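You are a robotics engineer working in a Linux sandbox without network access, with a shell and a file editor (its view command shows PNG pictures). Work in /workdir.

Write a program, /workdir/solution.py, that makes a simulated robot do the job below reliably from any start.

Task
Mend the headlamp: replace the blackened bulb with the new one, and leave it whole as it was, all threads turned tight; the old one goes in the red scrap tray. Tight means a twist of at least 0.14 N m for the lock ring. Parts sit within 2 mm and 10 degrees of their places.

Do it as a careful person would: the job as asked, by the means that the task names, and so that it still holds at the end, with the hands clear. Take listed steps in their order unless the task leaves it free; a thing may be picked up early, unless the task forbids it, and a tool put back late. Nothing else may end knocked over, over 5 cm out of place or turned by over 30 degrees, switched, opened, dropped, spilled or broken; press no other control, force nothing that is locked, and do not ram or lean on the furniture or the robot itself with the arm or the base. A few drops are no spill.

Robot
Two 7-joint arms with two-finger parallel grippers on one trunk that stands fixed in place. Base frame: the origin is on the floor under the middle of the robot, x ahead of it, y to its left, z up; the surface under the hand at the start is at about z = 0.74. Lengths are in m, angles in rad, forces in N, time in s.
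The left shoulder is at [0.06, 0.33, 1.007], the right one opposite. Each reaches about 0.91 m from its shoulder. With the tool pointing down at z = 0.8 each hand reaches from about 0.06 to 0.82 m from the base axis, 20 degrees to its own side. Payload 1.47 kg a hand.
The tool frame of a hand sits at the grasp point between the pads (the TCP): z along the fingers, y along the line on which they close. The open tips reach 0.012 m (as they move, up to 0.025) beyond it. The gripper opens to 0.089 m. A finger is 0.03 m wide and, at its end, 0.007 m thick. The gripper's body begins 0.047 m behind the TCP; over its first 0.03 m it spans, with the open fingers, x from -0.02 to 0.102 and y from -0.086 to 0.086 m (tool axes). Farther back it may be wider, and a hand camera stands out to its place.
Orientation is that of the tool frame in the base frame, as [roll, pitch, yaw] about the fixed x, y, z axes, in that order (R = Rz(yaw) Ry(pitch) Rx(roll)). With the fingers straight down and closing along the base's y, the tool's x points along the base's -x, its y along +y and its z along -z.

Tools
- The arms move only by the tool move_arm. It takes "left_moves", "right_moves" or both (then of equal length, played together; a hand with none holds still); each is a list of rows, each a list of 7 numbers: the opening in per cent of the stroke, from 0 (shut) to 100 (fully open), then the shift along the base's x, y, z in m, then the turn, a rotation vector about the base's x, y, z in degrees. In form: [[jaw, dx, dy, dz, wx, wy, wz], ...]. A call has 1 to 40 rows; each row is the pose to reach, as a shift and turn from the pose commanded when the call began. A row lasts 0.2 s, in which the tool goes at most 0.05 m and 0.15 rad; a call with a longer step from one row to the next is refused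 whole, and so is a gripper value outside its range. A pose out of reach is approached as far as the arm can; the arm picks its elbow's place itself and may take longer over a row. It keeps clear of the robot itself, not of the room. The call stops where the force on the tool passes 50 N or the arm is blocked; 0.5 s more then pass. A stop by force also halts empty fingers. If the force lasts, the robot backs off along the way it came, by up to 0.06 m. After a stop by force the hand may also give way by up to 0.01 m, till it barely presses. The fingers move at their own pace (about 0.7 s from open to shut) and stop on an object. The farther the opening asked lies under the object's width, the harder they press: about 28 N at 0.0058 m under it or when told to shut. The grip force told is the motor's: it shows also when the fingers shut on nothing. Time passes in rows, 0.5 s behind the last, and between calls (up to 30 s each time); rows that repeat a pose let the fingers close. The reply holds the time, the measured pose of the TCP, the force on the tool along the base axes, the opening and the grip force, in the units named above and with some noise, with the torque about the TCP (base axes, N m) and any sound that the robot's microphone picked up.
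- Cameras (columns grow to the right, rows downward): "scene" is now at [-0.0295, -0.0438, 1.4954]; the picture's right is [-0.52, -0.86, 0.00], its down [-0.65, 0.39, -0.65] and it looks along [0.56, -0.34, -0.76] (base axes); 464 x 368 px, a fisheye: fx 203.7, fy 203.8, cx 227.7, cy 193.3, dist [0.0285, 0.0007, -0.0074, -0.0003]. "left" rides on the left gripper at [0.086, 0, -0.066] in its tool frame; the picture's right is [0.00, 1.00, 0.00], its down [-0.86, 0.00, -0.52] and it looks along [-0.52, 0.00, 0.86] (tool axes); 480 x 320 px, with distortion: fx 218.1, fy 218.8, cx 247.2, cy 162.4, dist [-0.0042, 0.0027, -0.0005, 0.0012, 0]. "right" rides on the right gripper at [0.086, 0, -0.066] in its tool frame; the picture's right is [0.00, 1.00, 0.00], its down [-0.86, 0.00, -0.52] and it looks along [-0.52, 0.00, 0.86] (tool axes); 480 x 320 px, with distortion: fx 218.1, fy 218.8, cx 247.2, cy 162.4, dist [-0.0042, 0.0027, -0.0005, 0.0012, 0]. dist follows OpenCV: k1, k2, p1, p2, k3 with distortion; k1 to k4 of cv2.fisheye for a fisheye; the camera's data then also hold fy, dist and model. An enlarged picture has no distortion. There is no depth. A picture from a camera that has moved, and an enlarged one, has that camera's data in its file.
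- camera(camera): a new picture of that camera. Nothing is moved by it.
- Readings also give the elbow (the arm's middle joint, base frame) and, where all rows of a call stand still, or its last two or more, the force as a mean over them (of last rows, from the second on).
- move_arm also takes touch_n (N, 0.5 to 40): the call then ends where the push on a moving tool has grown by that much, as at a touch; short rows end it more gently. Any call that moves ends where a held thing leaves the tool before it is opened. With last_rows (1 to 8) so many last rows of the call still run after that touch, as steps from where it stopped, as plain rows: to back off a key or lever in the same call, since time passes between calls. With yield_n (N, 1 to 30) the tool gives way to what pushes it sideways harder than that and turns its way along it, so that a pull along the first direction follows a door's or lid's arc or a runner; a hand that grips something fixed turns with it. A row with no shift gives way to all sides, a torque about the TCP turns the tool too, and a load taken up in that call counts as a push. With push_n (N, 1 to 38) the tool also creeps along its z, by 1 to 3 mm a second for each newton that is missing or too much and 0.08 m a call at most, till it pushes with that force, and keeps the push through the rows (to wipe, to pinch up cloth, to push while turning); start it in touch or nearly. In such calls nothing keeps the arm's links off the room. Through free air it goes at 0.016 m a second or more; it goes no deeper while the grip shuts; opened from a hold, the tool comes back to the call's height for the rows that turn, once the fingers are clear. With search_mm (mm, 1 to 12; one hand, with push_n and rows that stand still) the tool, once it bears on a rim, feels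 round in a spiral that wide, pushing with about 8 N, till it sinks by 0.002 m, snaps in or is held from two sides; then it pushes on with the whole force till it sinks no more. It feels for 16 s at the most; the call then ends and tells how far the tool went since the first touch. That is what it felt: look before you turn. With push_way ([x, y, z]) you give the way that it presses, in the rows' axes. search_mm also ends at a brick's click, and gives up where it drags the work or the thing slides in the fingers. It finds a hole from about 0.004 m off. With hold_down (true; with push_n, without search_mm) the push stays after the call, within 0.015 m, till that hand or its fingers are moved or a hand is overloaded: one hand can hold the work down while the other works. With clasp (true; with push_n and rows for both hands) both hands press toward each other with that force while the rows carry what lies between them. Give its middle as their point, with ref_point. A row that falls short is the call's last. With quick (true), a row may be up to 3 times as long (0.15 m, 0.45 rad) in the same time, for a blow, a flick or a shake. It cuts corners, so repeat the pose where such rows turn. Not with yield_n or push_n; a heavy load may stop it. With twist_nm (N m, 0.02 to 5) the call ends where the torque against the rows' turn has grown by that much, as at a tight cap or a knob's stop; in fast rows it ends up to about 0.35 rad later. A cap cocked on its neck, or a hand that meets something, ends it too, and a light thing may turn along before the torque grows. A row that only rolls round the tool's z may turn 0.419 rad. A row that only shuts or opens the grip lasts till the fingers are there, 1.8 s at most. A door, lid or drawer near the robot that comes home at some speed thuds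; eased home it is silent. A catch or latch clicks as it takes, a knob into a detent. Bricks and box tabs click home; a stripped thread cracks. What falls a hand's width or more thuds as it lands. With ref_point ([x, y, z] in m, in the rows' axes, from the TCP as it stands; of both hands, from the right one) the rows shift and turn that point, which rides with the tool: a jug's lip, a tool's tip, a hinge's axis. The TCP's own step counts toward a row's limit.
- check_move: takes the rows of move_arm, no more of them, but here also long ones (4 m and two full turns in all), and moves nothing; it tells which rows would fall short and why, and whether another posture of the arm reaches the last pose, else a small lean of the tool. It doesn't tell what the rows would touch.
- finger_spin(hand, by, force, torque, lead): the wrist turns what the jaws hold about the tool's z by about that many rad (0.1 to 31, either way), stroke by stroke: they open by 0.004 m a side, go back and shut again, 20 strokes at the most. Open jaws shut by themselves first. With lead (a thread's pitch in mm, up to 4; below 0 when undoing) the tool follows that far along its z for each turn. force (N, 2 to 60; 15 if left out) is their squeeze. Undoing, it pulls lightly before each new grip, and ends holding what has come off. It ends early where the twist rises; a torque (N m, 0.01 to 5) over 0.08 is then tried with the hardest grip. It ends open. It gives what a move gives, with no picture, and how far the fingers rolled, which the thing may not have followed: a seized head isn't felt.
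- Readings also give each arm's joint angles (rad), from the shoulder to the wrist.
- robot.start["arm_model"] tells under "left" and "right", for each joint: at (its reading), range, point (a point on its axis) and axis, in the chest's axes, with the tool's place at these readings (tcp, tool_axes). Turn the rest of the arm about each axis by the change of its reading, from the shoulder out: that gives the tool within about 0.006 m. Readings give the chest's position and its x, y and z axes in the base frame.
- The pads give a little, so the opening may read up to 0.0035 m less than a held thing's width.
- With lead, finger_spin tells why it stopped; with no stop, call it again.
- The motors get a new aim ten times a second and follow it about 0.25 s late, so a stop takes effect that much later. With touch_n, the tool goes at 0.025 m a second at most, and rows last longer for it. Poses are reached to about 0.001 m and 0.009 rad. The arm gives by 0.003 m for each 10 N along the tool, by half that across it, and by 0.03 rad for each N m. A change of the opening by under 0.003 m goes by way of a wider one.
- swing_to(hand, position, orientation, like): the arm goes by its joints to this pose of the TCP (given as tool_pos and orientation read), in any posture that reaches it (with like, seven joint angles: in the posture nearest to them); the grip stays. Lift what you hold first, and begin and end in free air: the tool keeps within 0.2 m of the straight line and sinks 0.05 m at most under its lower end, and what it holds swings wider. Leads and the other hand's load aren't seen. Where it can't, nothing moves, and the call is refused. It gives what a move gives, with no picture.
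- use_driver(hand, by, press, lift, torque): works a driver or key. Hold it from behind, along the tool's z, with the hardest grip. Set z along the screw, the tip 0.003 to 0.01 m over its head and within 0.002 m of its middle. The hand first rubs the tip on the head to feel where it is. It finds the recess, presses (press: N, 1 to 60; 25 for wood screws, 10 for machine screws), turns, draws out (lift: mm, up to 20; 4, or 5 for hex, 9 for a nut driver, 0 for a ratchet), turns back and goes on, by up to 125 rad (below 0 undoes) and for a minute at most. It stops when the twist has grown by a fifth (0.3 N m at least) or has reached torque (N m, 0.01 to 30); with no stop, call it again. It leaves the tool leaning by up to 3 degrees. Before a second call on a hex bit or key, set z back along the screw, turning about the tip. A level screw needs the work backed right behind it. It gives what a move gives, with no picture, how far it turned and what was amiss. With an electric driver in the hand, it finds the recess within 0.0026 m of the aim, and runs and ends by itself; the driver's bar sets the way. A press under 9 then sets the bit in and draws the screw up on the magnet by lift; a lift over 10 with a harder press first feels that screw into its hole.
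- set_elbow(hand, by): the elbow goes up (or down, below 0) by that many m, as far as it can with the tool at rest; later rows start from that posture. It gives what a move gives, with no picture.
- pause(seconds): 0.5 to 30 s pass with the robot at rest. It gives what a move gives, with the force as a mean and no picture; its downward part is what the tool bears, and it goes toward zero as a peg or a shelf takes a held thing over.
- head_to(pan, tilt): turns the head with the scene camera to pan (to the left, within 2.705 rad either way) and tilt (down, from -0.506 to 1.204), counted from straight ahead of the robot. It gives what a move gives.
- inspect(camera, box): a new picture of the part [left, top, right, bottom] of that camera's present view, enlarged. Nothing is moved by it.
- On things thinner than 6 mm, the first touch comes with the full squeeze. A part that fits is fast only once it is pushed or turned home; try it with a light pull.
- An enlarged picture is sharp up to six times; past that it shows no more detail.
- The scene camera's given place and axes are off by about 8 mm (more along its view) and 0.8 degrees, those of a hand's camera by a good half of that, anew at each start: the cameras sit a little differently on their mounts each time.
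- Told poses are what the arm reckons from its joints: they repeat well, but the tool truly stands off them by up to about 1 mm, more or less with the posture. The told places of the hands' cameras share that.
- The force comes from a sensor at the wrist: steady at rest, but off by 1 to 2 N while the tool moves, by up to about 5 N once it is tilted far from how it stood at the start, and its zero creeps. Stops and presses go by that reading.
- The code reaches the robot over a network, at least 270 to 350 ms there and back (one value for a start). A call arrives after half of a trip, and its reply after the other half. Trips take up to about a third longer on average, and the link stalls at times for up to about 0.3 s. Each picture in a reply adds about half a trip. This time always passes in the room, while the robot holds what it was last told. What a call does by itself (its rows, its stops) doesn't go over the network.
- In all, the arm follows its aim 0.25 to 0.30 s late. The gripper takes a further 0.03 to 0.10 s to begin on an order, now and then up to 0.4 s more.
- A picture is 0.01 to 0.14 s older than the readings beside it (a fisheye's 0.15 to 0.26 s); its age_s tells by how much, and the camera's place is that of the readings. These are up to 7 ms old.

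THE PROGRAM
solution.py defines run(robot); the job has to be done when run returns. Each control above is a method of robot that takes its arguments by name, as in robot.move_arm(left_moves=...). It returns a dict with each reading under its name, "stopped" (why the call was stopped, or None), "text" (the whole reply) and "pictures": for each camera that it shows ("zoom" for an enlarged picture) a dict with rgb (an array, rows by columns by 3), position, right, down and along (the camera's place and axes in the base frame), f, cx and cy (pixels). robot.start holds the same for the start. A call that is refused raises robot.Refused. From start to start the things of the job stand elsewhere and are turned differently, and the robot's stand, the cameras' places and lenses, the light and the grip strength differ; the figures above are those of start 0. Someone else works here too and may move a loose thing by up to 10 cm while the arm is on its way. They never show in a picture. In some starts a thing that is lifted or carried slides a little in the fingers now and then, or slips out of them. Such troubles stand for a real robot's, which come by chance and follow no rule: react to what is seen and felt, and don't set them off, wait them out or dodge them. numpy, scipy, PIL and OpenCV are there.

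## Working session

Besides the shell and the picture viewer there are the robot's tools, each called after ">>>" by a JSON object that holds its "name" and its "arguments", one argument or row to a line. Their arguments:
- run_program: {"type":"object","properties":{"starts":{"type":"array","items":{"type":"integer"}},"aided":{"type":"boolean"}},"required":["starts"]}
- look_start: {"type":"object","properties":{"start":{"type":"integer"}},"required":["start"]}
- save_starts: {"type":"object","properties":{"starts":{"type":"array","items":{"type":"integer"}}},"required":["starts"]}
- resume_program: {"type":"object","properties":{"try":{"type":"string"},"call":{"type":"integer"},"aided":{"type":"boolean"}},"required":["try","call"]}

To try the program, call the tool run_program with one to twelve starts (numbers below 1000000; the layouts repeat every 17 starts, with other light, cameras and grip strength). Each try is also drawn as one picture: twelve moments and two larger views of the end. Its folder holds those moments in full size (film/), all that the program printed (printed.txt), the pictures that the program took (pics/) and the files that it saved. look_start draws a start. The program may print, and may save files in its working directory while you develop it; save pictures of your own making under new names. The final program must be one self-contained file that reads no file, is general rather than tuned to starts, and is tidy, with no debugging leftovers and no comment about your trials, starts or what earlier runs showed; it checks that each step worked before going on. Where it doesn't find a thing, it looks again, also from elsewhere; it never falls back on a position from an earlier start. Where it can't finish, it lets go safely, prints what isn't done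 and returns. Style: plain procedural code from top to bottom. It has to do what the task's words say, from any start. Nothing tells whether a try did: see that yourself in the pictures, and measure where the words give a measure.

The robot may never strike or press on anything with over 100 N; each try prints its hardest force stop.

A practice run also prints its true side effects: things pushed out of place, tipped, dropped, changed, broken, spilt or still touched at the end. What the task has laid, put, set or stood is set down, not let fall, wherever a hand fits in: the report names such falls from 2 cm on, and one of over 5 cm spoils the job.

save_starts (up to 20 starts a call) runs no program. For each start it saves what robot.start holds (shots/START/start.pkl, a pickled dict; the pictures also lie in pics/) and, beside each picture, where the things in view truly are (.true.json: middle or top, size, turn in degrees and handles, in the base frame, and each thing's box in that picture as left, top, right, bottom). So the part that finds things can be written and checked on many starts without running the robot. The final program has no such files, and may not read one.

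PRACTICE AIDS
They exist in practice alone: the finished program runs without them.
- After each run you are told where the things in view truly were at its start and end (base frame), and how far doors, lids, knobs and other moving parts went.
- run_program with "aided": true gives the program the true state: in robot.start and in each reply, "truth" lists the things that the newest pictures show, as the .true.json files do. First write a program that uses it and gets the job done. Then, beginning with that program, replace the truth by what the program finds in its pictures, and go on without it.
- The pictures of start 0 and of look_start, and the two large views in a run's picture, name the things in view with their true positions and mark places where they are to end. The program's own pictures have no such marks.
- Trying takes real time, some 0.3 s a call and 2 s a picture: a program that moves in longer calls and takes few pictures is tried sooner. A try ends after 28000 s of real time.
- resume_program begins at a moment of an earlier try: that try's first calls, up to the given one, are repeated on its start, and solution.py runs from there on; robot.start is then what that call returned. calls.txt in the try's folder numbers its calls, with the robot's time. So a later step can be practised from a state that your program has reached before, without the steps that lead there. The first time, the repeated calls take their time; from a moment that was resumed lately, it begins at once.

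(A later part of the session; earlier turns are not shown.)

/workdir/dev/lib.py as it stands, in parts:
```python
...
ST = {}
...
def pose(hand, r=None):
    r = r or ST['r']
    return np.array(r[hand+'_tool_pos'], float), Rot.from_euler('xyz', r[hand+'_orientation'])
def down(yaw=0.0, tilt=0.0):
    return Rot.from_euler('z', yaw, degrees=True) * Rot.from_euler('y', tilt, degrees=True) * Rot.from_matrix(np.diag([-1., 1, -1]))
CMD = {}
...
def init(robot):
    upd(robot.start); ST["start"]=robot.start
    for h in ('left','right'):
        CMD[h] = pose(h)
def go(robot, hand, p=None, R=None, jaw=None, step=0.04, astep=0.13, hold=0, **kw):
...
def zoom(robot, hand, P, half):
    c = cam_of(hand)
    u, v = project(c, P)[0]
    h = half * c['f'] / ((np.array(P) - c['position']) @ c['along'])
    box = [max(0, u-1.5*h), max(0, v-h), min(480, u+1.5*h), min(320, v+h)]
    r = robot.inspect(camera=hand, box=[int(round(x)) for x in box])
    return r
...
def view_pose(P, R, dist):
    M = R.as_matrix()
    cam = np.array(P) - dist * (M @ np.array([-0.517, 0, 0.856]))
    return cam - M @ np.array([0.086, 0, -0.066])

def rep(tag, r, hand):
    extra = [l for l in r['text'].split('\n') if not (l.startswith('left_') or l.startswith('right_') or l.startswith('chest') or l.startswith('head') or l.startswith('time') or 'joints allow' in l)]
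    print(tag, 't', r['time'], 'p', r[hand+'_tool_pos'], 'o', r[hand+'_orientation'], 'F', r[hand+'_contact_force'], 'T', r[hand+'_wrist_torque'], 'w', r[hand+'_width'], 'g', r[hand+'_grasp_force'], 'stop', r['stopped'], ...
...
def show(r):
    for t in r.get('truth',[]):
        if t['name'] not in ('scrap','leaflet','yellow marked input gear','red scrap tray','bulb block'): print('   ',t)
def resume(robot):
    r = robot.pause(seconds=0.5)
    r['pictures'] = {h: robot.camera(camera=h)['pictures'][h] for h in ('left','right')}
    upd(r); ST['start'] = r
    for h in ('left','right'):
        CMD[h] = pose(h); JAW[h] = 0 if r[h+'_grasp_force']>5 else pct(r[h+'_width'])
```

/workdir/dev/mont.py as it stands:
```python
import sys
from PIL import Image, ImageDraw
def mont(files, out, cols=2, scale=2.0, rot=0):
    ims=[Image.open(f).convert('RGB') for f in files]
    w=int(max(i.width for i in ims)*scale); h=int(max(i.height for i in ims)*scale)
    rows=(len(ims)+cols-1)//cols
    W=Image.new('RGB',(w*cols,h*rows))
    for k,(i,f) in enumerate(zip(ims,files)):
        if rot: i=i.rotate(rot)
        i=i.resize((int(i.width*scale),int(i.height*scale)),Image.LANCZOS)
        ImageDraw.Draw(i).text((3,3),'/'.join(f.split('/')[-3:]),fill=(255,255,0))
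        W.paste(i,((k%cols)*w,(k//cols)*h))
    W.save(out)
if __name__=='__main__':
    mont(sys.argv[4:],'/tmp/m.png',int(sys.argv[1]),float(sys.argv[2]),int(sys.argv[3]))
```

>>> {"name": "resume_program", "arguments": {
  "try": "runs/005_start14",
  "call": 32,
  "aided": true
}}

```text
start 14: the program ran to its end; ended at 164 s after 25 calls; force stops 0; side effects: none; picture: runs/007_start14/film.png
truly, at the start (base frame, m): new bulb middle [0.509, 0.168, 0.775], turned 125.0 degrees; rubber boot middle [0.66, -0.05, 0.859], turned -90.0 degrees; scrap top [0.66, -0.32, 0.744], turned -90.0 degrees; yellow marked input gear middle [0.34, 0.09, 0.748], turned -102.0 degrees; red scrap tray middle [0.66, -0.32, 0.755], turned -90.0 degrees
truly, at the end (base frame, m): new bulb middle [0.509, 0.168, 0.775], turned 125.0 degrees; lock ring middle [0.66, -0.05, 0.853], turned 106.0 degrees; rubber boot middle [0.49, -0.18, 0.766], turned -90.0 degrees; blackened bulb middle [0.657, -0.05, 0.842], turned -90.0 degrees; scrap top [0.66, -0.32, 0.744], turned -90.0 degrees; leaflet middle [0.871, -0.14, 0.873], turned -93.0 degrees; bulb block middle [0.7, 0.2, 0.765], turned -90.0 degrees; red scrap tray middle [0.66, -0.32, 0.755], turned -90.0 degrees; yellow marked input gear middle [0.34, 0.09, 0.748], turned -102.0 degrees
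e': 'blackened bulb', 'centre': [0.657, -0.05, 0.842], 'size': [0.04, 0.035, 0.071], 'yaw': -90.0, 'tilt': 0, 'foot_top_z': [0.807, 0.878]}
spin t 126.1 p [0.6603, -0.0503, 0.8663] o [-3.121, -0.003, 0.424] F [-0.1, 0.0, 0.1] T [0.01, -0.01, -0.01] w 0.0688 g 0.0 stop None ['fingers rolled: -3.142', 'strokes: 3']
    {'name': 'new bulb', 'centre': [0.509, 0.168, 0.775], 'size': [0.04, 0.035, 0.071], 'yaw': 125.0, 'tilt': 0, 'foot_top_z': [0.74, 0.811]}
    {'name': 'lock ring', 'centre': [0.66, -0.05, 0.852], 'size': [0.055, 0.055, 0.015], 'yaw': -66.0, 'tilt': 0, 'foot_top_z': [0.844, 0.859]}
    {'name': 'rubber boot', 'centre': [0.49, -0.18, 0.766], 'size': [0.064, 0.064, 0.052], 'yaw': -90.0, 'tilt': 0, 'foot_top_z': [0.74, 0.792]}
    {'name': 'blackened bulb', 'centre': [0.657, -0.05, 0.842], 'size': [0.04, 0.035, 0.071], 'yaw': -90.0, 'tilt': 0, 'foot_top_z': [0.807, 0.878]}
spin t 135.7 p [0.6606, -0.0505, 0.8723] o [3.119, -0.002, -2.888] F [0.0, -0.2, -0.2] T [0.05, 0.01, 0.0] w 0.0549 g 27.8 stop it has come off its thread and is still held ['fingers rolled: -2.967', 'strokes: 2', 'stopped: it has come off its thread and is still held']
    {'name': 'new bulb', 'centre': [0.509, 0.168, 0.775], 'size': [0.04, 0.035, 0.071], 'yaw': 125.0, 'tilt': 0, 'foot_top_z': [0.74, 0.811]}
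    {'name': 'lock ring', 'centre': [0.661, -0.05, 0.858], 'size': [0.055, 0.055, 0.015], 'yaw': 105.0, 'tilt': 1, 'foot_top_z': [0.849, 0.866]}
    {'name': 'rubber boot', 'centre': [0.49, -0.18, 0.766], 'size': [0.064, 0.064, 0.052], 'yaw': -90.0, 'tilt': 0, 'foot_top_z': [0.74, 0.792]}
    {'name': 'blackened bulb', 'centre': [0.657, -0.05, 0.842], 'size': [0.04, 0.035, 0.071], 'yaw': -90.0, 'tilt': 0, 'foot_top_z': [0.807, 0.878]}
spin t 163.3 p [0.6612, -0.0503, 0.8731] o [3.114, -0.003, -2.936] F [0.0, -0.2, 0.1] T [0.04, 0.01, -0.01] w 0.0688 g 0.0 stop None ['fingers rolled: -3.142', 'strokes: 3']
    {'name': 'new bulb', 'centre': [0.509, 0.168, 0.775], 'size': [0.04, 0.035, 0.071], 'yaw': 125.0, 'tilt': 0, 'foot_top_z': [0.74, 0.811]}
    {'name': 'lock ring', 'centre': [0.66, -0.05, 0.853], 'size': [0.055, 0.055, 0.015], 'yaw': 106.0, 'tilt': 0, 'foot_top_z': [0.845, 0.86]}
    {'name': 'rubber boot', 'centre': [0.49, -0.18, 0.766], 'size': [0.064, 0.064, 0.052], 'yaw': -90.0, 'tilt': 0, 'foot_top_z': [0.74, 0.792]}
    {'name': 'blackened bulb', 'centre': [0.657, -0.05, 0.842], 'size': [0.04, 0.035, 0.071], 'yaw': -90.0, 'tilt': 0, 'foot_top_z': [0.807, 0.878]}
```

```bash
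cd /workdir; grep -v -E "new bulb|rubber boot|blackened" runs/007_start14/printed.txt | cut -c1-220; python3 dev/mont.py 3 1 180 $(ls runs/007_start14/pics/*right.png | tail -6)
```

```text
above t 54.4 p [0.6601, -0.0502, 0.9093] o [3.14, -0.002, 3.138] F [0.0, -0.3, 0.0] T [0.04, -0.01, 0.0] w 0.0698 g 0.0 stop None []
down t 57.1 p [0.6598, -0.0503, 0.8627] o [3.14, 0.0, 3.138] F [-0.1, 0.1, 0.2] T [0.0, 0.0, -0.01] w 0.0698 g 0.1 stop None []
    {'name': 'lock ring', 'centre': [0.66, -0.05, 0.849], 'size': [0.055, 0.055, 0.015], 'yaw': -90.0, 'tilt': 0, 'foot_top_z': [0.842, 0.857]}
grip t 59.6 p [0.6598, -0.0501, 0.8632] o [3.14, 0.0, 3.138] F [0.3, -0.1, 0.1] T [0.02, 0.04, 0.0] w 0.0549 g 27.4 stop None []
    {'name': 'lock ring', 'centre': [0.66, -0.05, 0.849], 'size': [0.055, 0.055, 0.015], 'yaw': -90.0, 'tilt': 0, 'foot_top_z': [0.842, 0.857]}
turn t 61.6 p [0.6598, -0.0501, 0.8632] o [3.14, 0.0, -3.098] F [0.2, 0.0, 0.1] T [0.06, 0.04, -0.23] w 0.0549 g 27.7 stop None []
turn t 63.1 p [0.6598, -0.0501, 0.8632] o [3.14, 0.0, -3.048] F [-0.1, 0.7, 0.2] T [-0.01, 0.01, -0.23] w 0.0549 g 27.9 stop None []
turn t 64.6 p [0.6598, -0.0502, 0.8632] o [3.14, 0.0, -2.993] F [0.1, -0.2, 0.2] T [0.05, -0.01, -0.23] w 0.0549 g 27.3 stop None []
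turn t 66.0 p [0.6598, -0.0502, 0.8632] o [3.14, 0.0, -2.939] F [0.3, -0.2, 0.3] T [0.05, 0.03, -0.15] w 0.0549 g 27.5 stop None []
turn t 67.6 p [0.6598, -0.0502, 0.8632] o [3.14, 0.0, -2.883] F [0.3, 0.1, 0.6] T [0.01, 0.05, -0.15] w 0.0549 g 27.8 stop None []
turn t 69.0 p [0.6598, -0.0502, 0.8632] o [3.14, 0.0, -2.831] F [-0.2, 0.2, 0.5] T [-0.03, -0.07, -0.13] w 0.0549 g 27.6 stop None []
turn t 70.5 p [0.6598, -0.0502, 0.8632] o [3.14, 0.0, -2.777] F [0.2, 0.0, 0.6] T [0.04, 0.02, -0.1] w 0.0549 g 27.7 stop None []
turn t 72.0 p [0.6598, -0.0501, 0.8632] o [3.14, 0.0, -2.726] F [-0.3, 0.2, 0.7] T [0.02, 0.0, -0.05] w 0.0549 g 27.7 stop None []
    {'name': 'lock ring', 'centre': [0.66, -0.05, 0.85], 'size': [0.055, 0.055, 0.015], 'yaw': -66.0, 'tilt': 0, 'foot_top_z': [0.842, 0.857]}
spin t 103.0 p [0.6604, -0.0501, 0.8647] o [-3.133, -0.003, 0.424] F [-0.2, 0.3, 0.2] T [-0.04, -0.02, -0.01] w 0.0688 g 0.2 stop None ['fingers rolled: -3.142', 'strokes: 3']
    {'name': 'lock ring', 'centre': [0.66, -0.05, 0.851], 'size': [0.055, 0.055, 0.015], 'yaw': 114.0, 'tilt': 0, 'foot_top_z': [0.843, 0.858]}
spin t 126.1 p [0.6603, -0.0503, 0.8663] o [-3.121, -0.003, 0.424] F [-0.1, 0.0, 0.1] T [0.01, -0.01, -0.01] w 0.0688 g 0.0 stop None ['fingers rolled: -3.142', 'strokes: 3']
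    {'name': 'lock ring', 'centre': [0.66, -0.05, 0.852], 'size': [0.055, 0.055, 0.015], 'yaw': -66.0, 'tilt': 0, 'foot_top_z': [0.844, 0.859]}
spin t 135.7 p [0.6606, -0.0505, 0.8723] o [3.119, -0.002, -2.888] F [0.0, -0.2, -0.2] T [0.05, 0.01, 0.0] w 0.0549 g 27.8 stop it has come off its thread and is still held ['fingers rolled: -2.967', 'strokes: 2', 'stopp
    {'name': 'lock ring', 'centre': [0.661, -0.05, 0.858], 'size': [0.055, 0.055, 0.015], 'yaw': 105.0, 'tilt': 1, 'foot_top_z': [0.849, 0.866]}
spin t 163.3 p [0.6612, -0.0503, 0.8731] o [3.114, -0.003, -2.936] F [0.0, -0.2, 0.1] T [0.04, 0.01, -0.01] w 0.0688 g 0.0 stop None ['fingers rolled: -3.142', 'strokes: 3']
    {'name': 'lock ring', 'centre': [0.66, -0.05, 0.853], 'size': [0.055, 0.055, 0.015], 'yaw': 106.0, 'tilt': 0, 'foot_top_z': [0.845, 0.86]}
```

View /tmp/m.png

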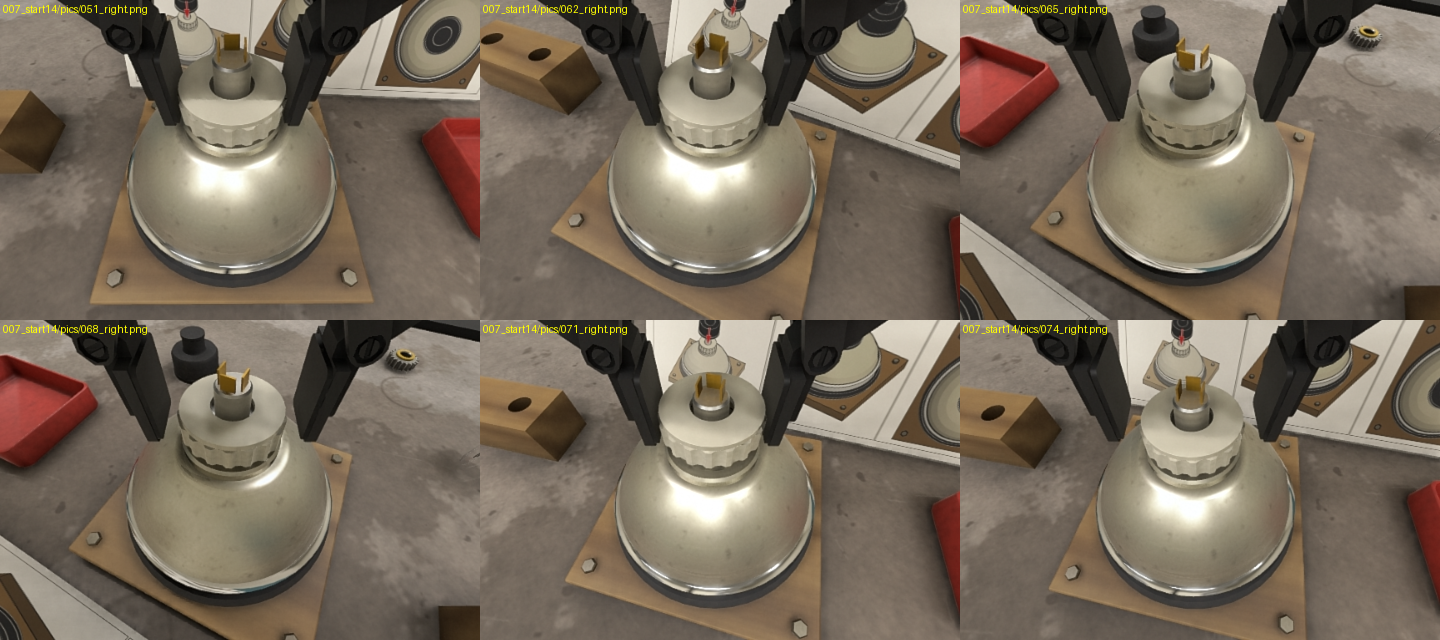

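```bash
cd /workdir; cat runs/007_start14/calls.txt | tail -8; cat > dev/e1.py <<'EOF'
def run(robot):
    resume(robot)
    H='right'
    L=np.array([0.66,-0.05,0])
    r = go(robot,H,L+[0,0,0.91],down(15),step=0.01); rep('up',r,H)
    r = go(robot,H,L+[-0.17,-0.03,0.91],down(0)); rep('above',r,H)
    r = go(robot,H,L+[-0.17,-0.03,0.78],down(0)); rep('above',r,H)
    r = go(robot,H,L+[-0.17,-0.03,0.755],touch_n=3,step=0.005); rep('set',r,H)
    r = go(robot,H,jaw=80); rep('open',r,H)
    r = go(robot,H,L+[-0.17,-0.03,0.93]); 
    b = L+[0,0,0.845]
    for yaw,tilt in [(0,0),(0,-45),(-90,0),(-180,0)]:
        R = down(yaw,tilt)
        r = go(robot,H,view_pose(b,R,0.18),R,hold=1,jaw=100); rep('view',r,H)
        r = zoom(robot,H,b,0.035)
    show(r)
    r = go(robot,H,L+[0,0,0.92],down(0),jaw=45); rep('above',r,H)
    r = go(robot,H,L+[0,0,0.876],touch_n=5,step=0.01); rep('down',r,H)
    r = go(robot,H,jaw=0,hold=2); rep('grip',r,H)
    r = robot.camera(camera=H); show(r)
    for k in range(3):
        r = go(robot,H,CMD[H][0]+[0,0,0.002],hold=2); rep('pull',r,H)
    r = go(robot,H,L+[0,0,0.93],step=0.01); rep('up',r,H)
    r = robot.camera(camera=H); show(r)
    r = zoom(robot,H,pose(H)[0]+[0,0,-0.03],0.045)
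    r = go(robot,H,L+[0,-0.27,0.93]); rep('tray',r,H)
    r = go(robot,H,L+[0,-0.27,0.83]); rep('tray',r,H)
    r = go(robot,H,L+[0,-0.27,0.80],touch_n=2,step=0.005); rep('set',r,H)
    r = go(robot,H,jaw=60); rep('open',r,H)
    r = go(robot,H,L+[0,-0.27,0.93]); rep('tray',r,H)
    r = robot.camera(camera=H); show(r)
    b = L+[0,0,0.845]
    for yaw,tilt in [(0,0),(0,-45),(-90,0),(-180,0),(-180,-31)]:
        R = down(yaw,tilt)
        r = go(robot,H,view_pose(b,R,0.16),R,hold=1,jaw=100); rep('view',r,H)
        r = zoom(robot,H,b,0.032)
    show(r)
EOF
cat dev/lib.py dev/e1.py > solution.py
```

```text
50 103.0 s finger_spin
51 103.4 s camera
52 126.1 s finger_spin
53 126.5 s camera
54 135.7 s finger_spin
55 136.0 s camera
56 163.3 s finger_spin
57 163.7 s camera
```

>>> {"name": "resume_program", "arguments": {
  "try": "runs/007_start14",
  "call": 55,
  "aided": true
}}

```text
start 14: the program ran to its end; ended at 210 s after 43 calls; force stops 0; side effects: none; picture: runs/008_start14/film.png
truly, at the start (base frame, m): new bulb middle [0.509, 0.168, 0.775], turned 125.0 degrees; rubber boot middle [0.66, -0.05, 0.859], turned -90.0 degrees; scrap top [0.66, -0.32, 0.744], turned -90.0 degrees; yellow marked input gear middle [0.34, 0.09, 0.748], turned -102.0 degrees; red scrap tray middle [0.66, -0.32, 0.755], turned -90.0 degrees
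truly, at the end (base frame, m): new bulb middle [0.509, 0.168, 0.775], turned 125.0 degrees; lock ring middle [0.49, -0.08, 0.747], turned 90.0 degrees; rubber boot middle [0.49, -0.18, 0.766], turned -90.0 degrees; blackened bulb middle [0.647, -0.34, 0.756], turned -65.0 degrees; scrap top [0.66, -0.32, 0.744], turned -90.0 degrees; leaflet middle [0.871, -0.14, 0.873], turned -93.0 degrees; bulb block middle [0.7, 0.2, 0.765], turned -90.0 degrees; red scrap tray middle [0.66, -0.32, 0.755], turned -90.0 degrees; yellow marked input gear middle [0.34, 0.09, 0.748], turned -102.0 degrees
 tool changed by as much as was asked; the commanded pose now lies on the row's line, as far along as the tool got ["stopped in row 5 (right hand): the force on the tool changed by as much as was asked; the commanded pose now lies on the row's line, as far along as the tool got"]
open t 190.9 p [0.6599, -0.3204, 0.8161] o [3.14, -0.002, -3.14] F [0.1, -0.1, 0.3] T [0.02, 0.02, -0.01] w 0.0536 g 0.1 stop None []
tray t 192.3 p [0.6597, -0.3202, 0.9291] o [3.138, -0.002, -3.14] F [0.1, -0.3, 0.0] T [0.05, 0.04, 0.01] w 0.0536 g 0.1 stop None []
    {'name': 'new bulb', 'centre': [0.509, 0.168, 0.775], 'size': [0.04, 0.035, 0.071], 'yaw': 125.0, 'tilt': 0, 'foot_top_z': [0.74, 0.811]}
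    {'name': 'lock ring', 'centre': [0.49, -0.08, 0.747], 'size': [0.055, 0.055, 0.015], 'yaw': 90.0, 'tilt': 0, 'foot_top_z': [0.74, 0.755]}
    {'name': 'rubber boot', 'centre': [0.49, -0.18, 0.766], 'size': [0.064, 0.064, 0.052], 'yaw': -90.0, 'tilt': 0, 'foot_top_z': [0.74, 0.792]}
    {'name': 'blackened bulb', 'centre': [0.647, -0.34, 0.756], 'size': [0.04, 0.035, 0.071], 'yaw': -65.0, 'tilt': 79, 'foot_top_z': [0.723, 0.788]}
view t 195.4 p [0.6632, -0.0499, 0.9161] o [3.141, 0.005, 3.141] F [-0.1, -0.8, 0.1] T [0.13, 0.0, 0.0] w 0.0887 g 0.0 stop None []
view t 198.4 p [0.6119, -0.0491, 0.8973] o [-3.136, 0.785, -3.14] F [-0.4, -0.3, 0.6] T [0.06, 0.0, 0.03] w 0.0887 g 0.1 stop None []
view t 202.8 p [0.6599, -0.0532, 0.9158] o [3.14, 0.006, 1.574] F [-0.2, -0.3, 0.0] T [0.06, -0.02, 0.0] w 0.0887 g 0.1 stop None []
view t 207.1 p [0.6569, -0.0495, 0.916] o [3.142, 0.006, 0.003] F [-0.2, -0.4, 0.3] T [0.08, -0.02, 0.0] w 0.0887 g 0.1 stop None []
view t 208.9 p [0.6675, -0.0499, 0.9132] o [-3.138, 0.147, 0.004] F [0.0, -0.3, -0.1] T [0.05, 0.01, 0.0] w 0.0887 g 0.0 stop None ['right hand out of reach, approached as far as the arm can: row 2 (row 2: the arm is stretched; short by 0.005 m and 0.07 rad)']
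    {'name': 'new bulb', 'centre': [0.509, 0.168, 0.775], 'size': [0.04, 0.035, 0.071], 'yaw': 125.0, 'tilt': 0, 'foot_top_z': [0.74, 0.811]}
    {'name': 'lock ring', 'centre': [0.49, -0.08, 0.747], 'size': [0.055, 0.055, 0.015], 'yaw': 90.0, 'tilt': 0, 'foot_top_z': [0.74, 0.755]}
    {'name': 'rubber boot', 'centre': [0.49, -0.18, 0.766], 'size': [0.064, 0.064, 0.052], 'yaw': -90.0, 'tilt': 0, 'foot_top_z': [0.74, 0.792]}
    {'name': 'blackened bulb', 'centre': [0.647, -0.34, 0.756], 'size': [0.04, 0.035, 0.071], 'yaw': -65.0, 'tilt': 79, 'foot_top_z': [0.723, 0.788]}
```

```bash
cd /workdir; grep -v -E "new bulb|rubber boot|lock ring|^view" runs/008_start14/printed.txt | cut -c1-170; python3 dev/mont.py 4 1 180 runs/008_start14/pics/*zoom.png $(ls runs/008_start14/pics/*right.png | tail -3 | head -2)
```

```text
up t 140.3 p [0.6599, -0.0505, 0.911] o [3.14, 0.0, -2.874] F [0.0, -0.2, 0.1] T [0.04, 0.02, 0.0] w 0.0549 g 28.0 stop None []
above t 142.2 p [0.4896, -0.0814, 0.9096] o [3.142, 0.002, 3.141] F [-0.2, 0.1, -0.1] T [-0.02, -0.02, 0.0] w 0.0549 g 27.6 stop None []
above t 143.9 p [0.4897, -0.0802, 0.7808] o [3.142, 0.002, 3.141] F [-0.4, 0.1, -0.2] T [0.01, -0.04, -0.01] w 0.0549 g 27.4 stop None []
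set t 146.0 p [0.4899, -0.08, 0.7621] o [3.142, 0.0, 3.141] F [-0.4, -0.1, 0.7] T [0.03, -0.05, -0.01] w 0.0549 g 27.6 stop stopped in row 6 (right hand): the force on th
open t 147.4 p [0.4899, -0.08, 0.762] o [3.142, 0.0, 3.141] F [0.2, -0.3, 0.1] T [0.05, 0.04, 0.0] w 0.0707 g 0.1 stop None []
    {'name': 'blackened bulb', 'centre': [0.657, -0.05, 0.842], 'size': [0.04, 0.035, 0.071], 'yaw': -90.0, 'tilt': 0, 'foot_top_z': [0.807, 0.878]}
above t 169.6 p [0.66, -0.0499, 0.92] o [3.14, 0.002, 3.142] F [-0.3, -0.5, 0.3] T [0.07, -0.04, -0.01] w 0.0403 g 0.1 stop None []
down t 172.2 p [0.6598, -0.05, 0.8776] o [3.14, 0.002, 3.142] F [-0.5, 0.0, 2.4] T [-0.01, 0.02, -0.01] w 0.0403 g 0.1 stop None []
grip t 174.3 p [0.6606, -0.0499, 0.8791] o [3.14, 0.007, 3.14] F [0.5, -0.5, 5.5] T [-0.04, -0.01, 0.0] w 0.018 g 27.9 stop None []
    {'name': 'blackened bulb', 'centre': [0.657, -0.05, 0.843], 'size': [0.04, 0.035, 0.071], 'yaw': -90.0, 'tilt': 0, 'foot_top_z': [0.807, 0.878]}
pull t 176.3 p [0.6604, -0.05, 0.8791] o [3.14, 0.007, 3.14] F [2.3, 0.1, 2.9] T [0.02, -0.08, -0.01] w 0.018 g 27.8 stop None []
pull t 177.7 p [0.6604, -0.0501, 0.8792] o [3.14, 0.003, 3.141] F [1.1, 0.2, -0.5] T [0.03, -0.06, -0.01] w 0.018 g 27.9 stop None []
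pull t 179.2 p [0.6604, -0.0501, 0.8821] o [3.14, 0.003, 3.141] F [0.1, -0.3, 0.3] T [0.04, 0.0, -0.01] w 0.018 g 28.0 stop None []
up t 181.1 p [0.6597, -0.0503, 0.9296] o [3.14, 0.003, 3.141] F [-0.2, 0.0, -0.4] T [0.01, -0.02, -0.01] w 0.018 g 27.7 stop None []
    {'name': 'blackened bulb', 'centre': [0.657, -0.05, 0.894], 'size': [0.04, 0.035, 0.071], 'yaw': -90.0, 'tilt': 0, 'foot_top_z': [0.858, 0.929]}
tray t 185.2 p [0.6601, -0.3194, 0.9299] o [3.138, -0.002, -3.14] F [-0.4, -0.5, -0.1] T [0.08, -0.05, -0.01] w 0.018 g 28.0 stop None []
tray t 187.5 p [0.6596, -0.3198, 0.8299] o [3.138, -0.002, -3.14] F [-0.2, -0.2, 0.1] T [0.05, -0.03, 0.0] w 0.018 g 28.3 stop None []
set t 189.3 p [0.66, -0.3204, 0.8161] o [3.14, -0.002, -3.14] F [-0.1, -0.3, 1.0] T [0.06, -0.06, 0.0] w 0.018 g 27.8 stop stopped in row 5 (right hand): the force on the
open t 190.9 p [0.6599, -0.3204, 0.8161] o [3.14, -0.002, -3.14] F [0.1, -0.1, 0.3] T [0.02, 0.02, -0.01] w 0.0536 g 0.1 stop None []
tray t 192.3 p [0.6597, -0.3202, 0.9291] o [3.138, -0.002, -3.14] F [0.1, -0.3, 0.0] T [0.05, 0.04, 0.01] w 0.0536 g 0.1 stop None []
    {'name': 'blackened bulb', 'centre': [0.647, -0.34, 0.756], 'size': [0.04, 0.035, 0.071], 'yaw': -65.0, 'tilt': 79, 'foot_top_z': [0.723, 0.788]}
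    {'name': 'blackened bulb', 'centre': [0.647, -0.34, 0.756], 'size': [0.04, 0.035, 0.071], 'yaw': -65.0, 'tilt': 79, 'foot_top_z': [0.723, 0.788]}
```

View /tmp/m.png

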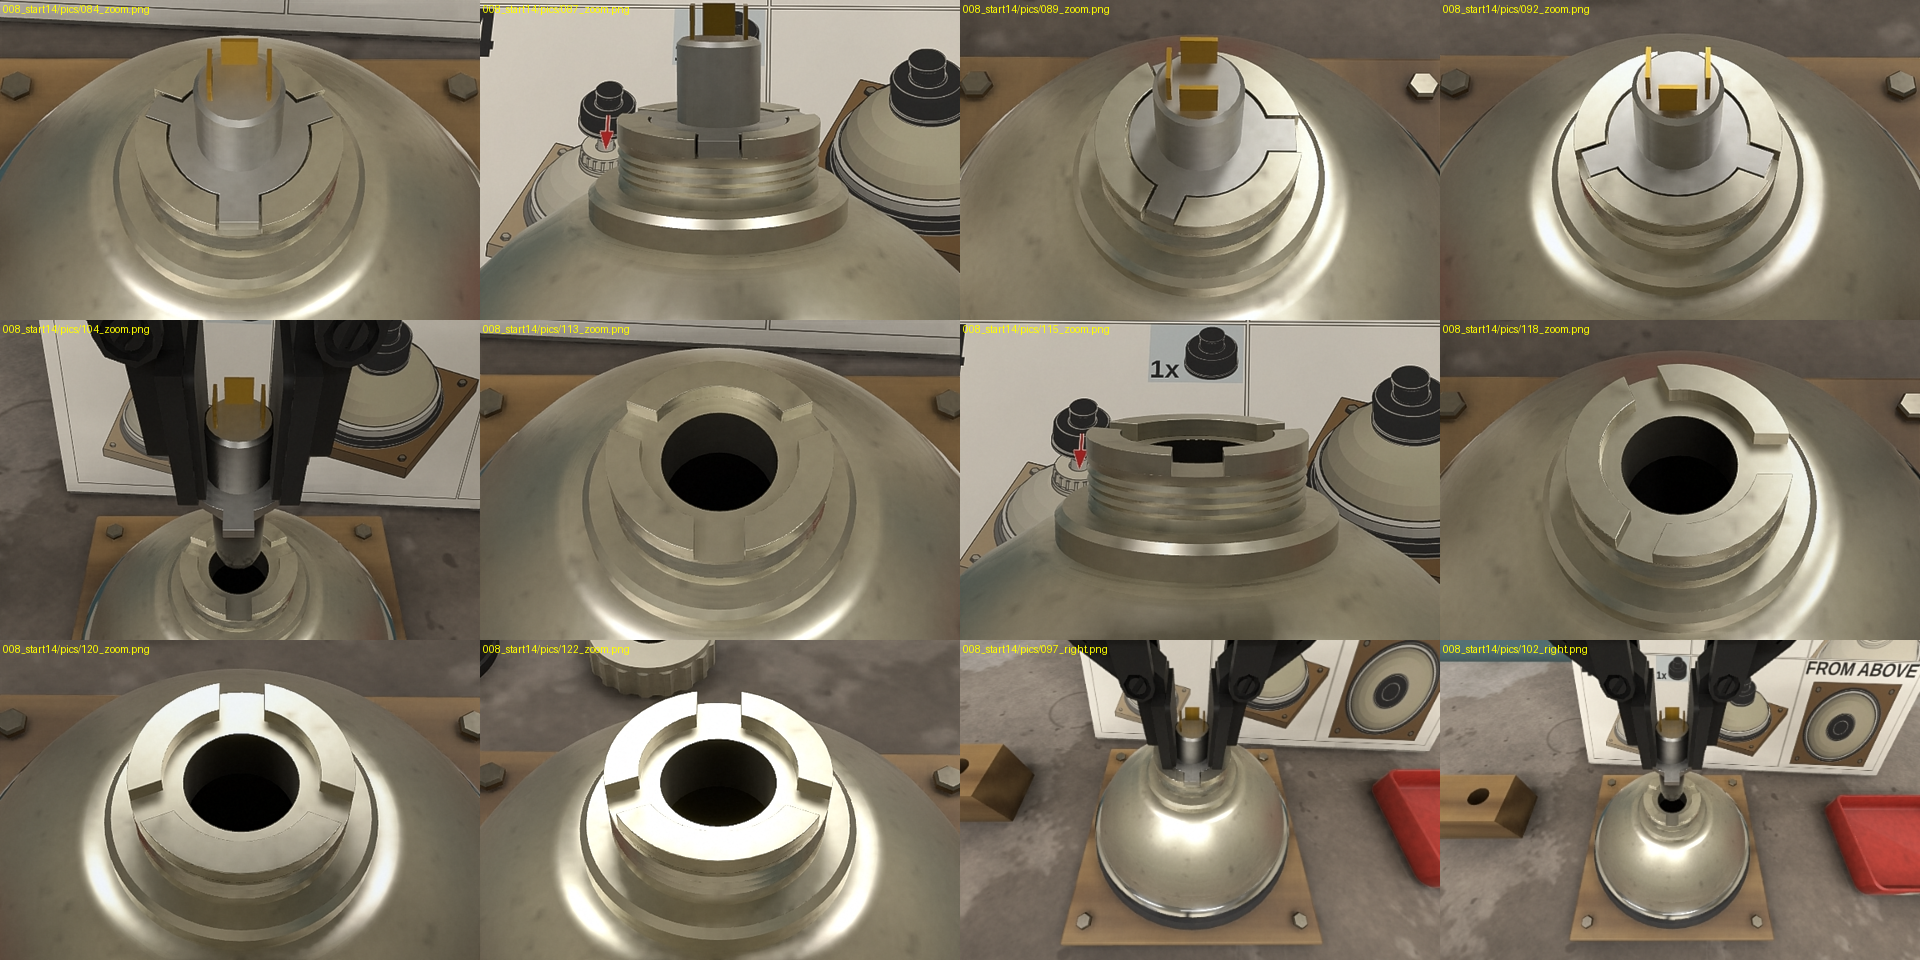

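```bash
cd /workdir; python3 -c "
import pickle,numpy as np,cv2,scipy
print(cv2.__version__,scipy.__version__,np.__version__)
from scipy.spatial.transform import Rotation as Rot
np.set_printoptions(precision=4,suppress=True,linewidth=200)
for s in [0,1,2,3,4,17,100]:
    d=pickle.load(open(f'shots/{s}/start.pkl','rb'))
    for h in ['left','right']:
        p=np.array(d[h+'_tool_pos']);R=Rot.from_euler('xyz',d[h+'_orientation']).as_matrix()
        c=d['pictures'][h]
        print(s,h,R.T@(c['position']-p),R.T@c['along'],R.T@c['right'],c['f'],c['fy'],c['cx'],c['cy'],c['dist'],c['rgb'].shape)
    c=d['pictures']['scene']; print('   ',c['position'],c['f'],c['cx'],c['cy'],c['model'],c['rgb'].shape)
"
cat > dev/e1.py <<'EOF'
import pickle
DATA=[]
def snap(robot,hand,box,tag):
    r = robot.inspect(camera=hand, box=box)
    DATA.append(dict(tag=tag,hand=hand,pic=r['pictures']['zoom'],p=ST['r'][hand+'_tool_pos'],o=ST['r'][hand+'_orientation'],w=ST['r'][hand+'_width'],q=ST['r'][hand+'_joint angles'],truth=r.get('truth')))
    return r
def run(robot):
    init(robot)
    r=robot.check_move(left_moves=[[100,0.1,0,0,0,0,0],[100,0.5,0,0,0,0,0]]); print(r)
    r=robot.check_move(left_moves=[[100,0.0,0,0,0,0,-90]]); print(r)
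    r=robot.check_move(left_moves=[[100,0.0,0,0,0,0,90],[100,0.0,0,0,0,0,170],[100,0.0,0,0,0,0,250]]); print(r)
    for H,s in (('left',1),('right',-1)):
        P=np.array([0.42,0.05+0.3*s,0.74])
        r = go(robot,H,P+[0,0,0.25],down(0),hold=2)
        r = go(robot,H,P+[0,0,0.13],down(0),hold=2)
        for jaw in (100,50,20,0):
            r = go(robot,H,jaw=jaw,hold=3)
            if jaw==100:
                snap(robot,H,[0,160,240,320],'f');snap(robot,H,[240,160,480,320],'f')
            else: snap(robot,H,[120,160,360,320],'f')
        for yaw,tilt,z in [(0,0,0.13),(90,0,0.13),(180,0,0.13),(270,0,0.13),(270,0,0.06),(180,0,0.06),(90,0,0.06),(0,0,0.06),(0,25,0.1),(0,-20,0.1)]:
            R=down(yaw*s,tilt)
            r = go(robot,H,P-R.apply([0,0,z]),R,jaw=100,hold=3)
            snap(robot,H,[120,40,390,220],'t')
    pickle.dump(DATA,open('data.pkl','wb'))
EOF
cat dev/lib.py dev/e1.py > solution.py
```

```text
4.12.0 1.16.1 2.3.5
0 left [ 0.0868 -0.0008 -0.0651] [-0.5181  0.      0.8553] [-0.0005  1.     -0.0003] 218.1 218.8 247.2 162.4 [-0.0042  0.0027 -0.0005  0.0012  0.    ] (320, 480, 3)
0 right [ 0.0859 -0.0004 -0.0662] [-0.517  -0.0009  0.856 ] [-0.0001  1.      0.001 ] 218.1 218.8 247.2 162.4 [-0.0042  0.0027 -0.0005  0.0012  0.    ] (320, 480, 3)
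    [-0.0295 -0.0438  1.4954] 203.7 227.7 193.3 fisheye (368, 464, 3)
1 left [ 0.087  -0.0004 -0.065 ] [-0.5164  0.0007  0.8564] [-0.0003  1.     -0.0011] 218.1 218.8 247.2 162.4 [-0.0042  0.0027 -0.0005  0.0012  0.    ] (320, 480, 3)
1 right [ 0.0859 -0.0006 -0.0664] [-0.5157  0.0002  0.8568] [-0.0002  1.     -0.0004] 218.1 218.8 247.2 162.4 [-0.0042  0.0027 -0.0005  0.0012  0.    ] (320, 480, 3)
    [-0.0163 -0.007   1.4973] 203.7 227.7 193.3 fisheye (368, 464, 3)
2 left [ 0.0872  0.0005 -0.0651] [-0.5175 -0.0009  0.8557] [-0.0006  1.      0.0007] 218.1 218.8 247.2 162.4 [-0.0042  0.0027 -0.0005  0.0012  0.    ] (320, 480, 3)
2 right [ 0.0868 -0.0008 -0.0664] [-0.5166 -0.0004  0.8563] [-0.0007  1.     -0.0001] 218.1 218.8 247.2 162.4 [-0.0042  0.0027 -0.0005  0.0012  0.    ] (320, 480, 3)
    [-0.0192 -0.0223  1.497 ] 203.7 227.7 193.3 fisheye (368, 464, 3)
3 left [ 0.0864  0.0003 -0.0653] [-0.5173 -0.0006  0.8557] [-0.0017  1.     -0.0002] 218.1 218.8 247.2 162.4 [-0.0042  0.0027 -0.0005  0.0012  0.    ] (320, 480, 3)
3 right [ 0.0871  0.0004 -0.0663] [-0.517 -0.001  0.856] [-0.0016  1.      0.0001] 218.1 218.8 247.2 162.4 [-0.0042  0.0027 -0.0005  0.0012  0.    ] (320, 480, 3)
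    [-0.0242  0.003   1.4867] 203.7 227.7 193.3 fisheye (368, 464, 3)
4 left [ 0.0865  0.0004 -0.065 ] [-0.5171  0.0018  0.8559] [ 0.0003  1.     -0.002 ] 218.1 218.8 247.2 162.4 [-0.0042  0.0027 -0.0005  0.0012  0.    ] (320, 480, 3)
4 right [ 0.087  -0.0001 -0.0664] [-0.518   0.0012  0.8554] [ 0.0002  1.     -0.0012] 218.1 218.8 247.2 162.4 [-0.0042  0.0027 -0.0005  0.0012  0.    ] (320, 480, 3)
    [-0.0139  0.0097  1.5016] 203.7 227.7 193.3 fisheye (368, 464, 3)
17 left [ 0.0858  0.0002 -0.0652] [-0.5178 -0.0009  0.8555] [0.0002 1.     0.0011] 218.1 218.8 247.2 162.4 [-0.0042  0.0027 -0.0005  0.0012  0.    ] (320, 480, 3)
17 right [ 0.0865  0.0006 -0.0664] [-0.5174 -0.0003  0.8557] [0.0006 1.     0.0007] 218.1 218.8 247.2 162.4 [-0.0042  0.0027 -0.0005  0.0012  0.    ] (320, 480, 3)
    [-0.015  -0.0092  1.4996] 203.7 227.7 193.3 fisheye (368, 464, 3)
100 left [ 0.0871  0.0005 -0.0651] [-0.5172  0.002   0.8558] [ 0.0007  1.     -0.0019] 218.1 218.8 247.2 162.4 [-0.0042  0.0027 -0.0005  0.0012  0.    ] (320, 480, 3)
100 right [ 0.087  -0.0007 -0.0664] [-0.5181  0.0002  0.8553] [-0.0002  1.     -0.0005] 218.1 218.8 247.2 162.4 [-0.0042  0.0027 -0.0005  0.0012  0.    ] (320, 480, 3)
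    [-0.0145 -0.0004  1.4996] 203.7 227.7 193.3 fisheye (368, 464, 3)
```

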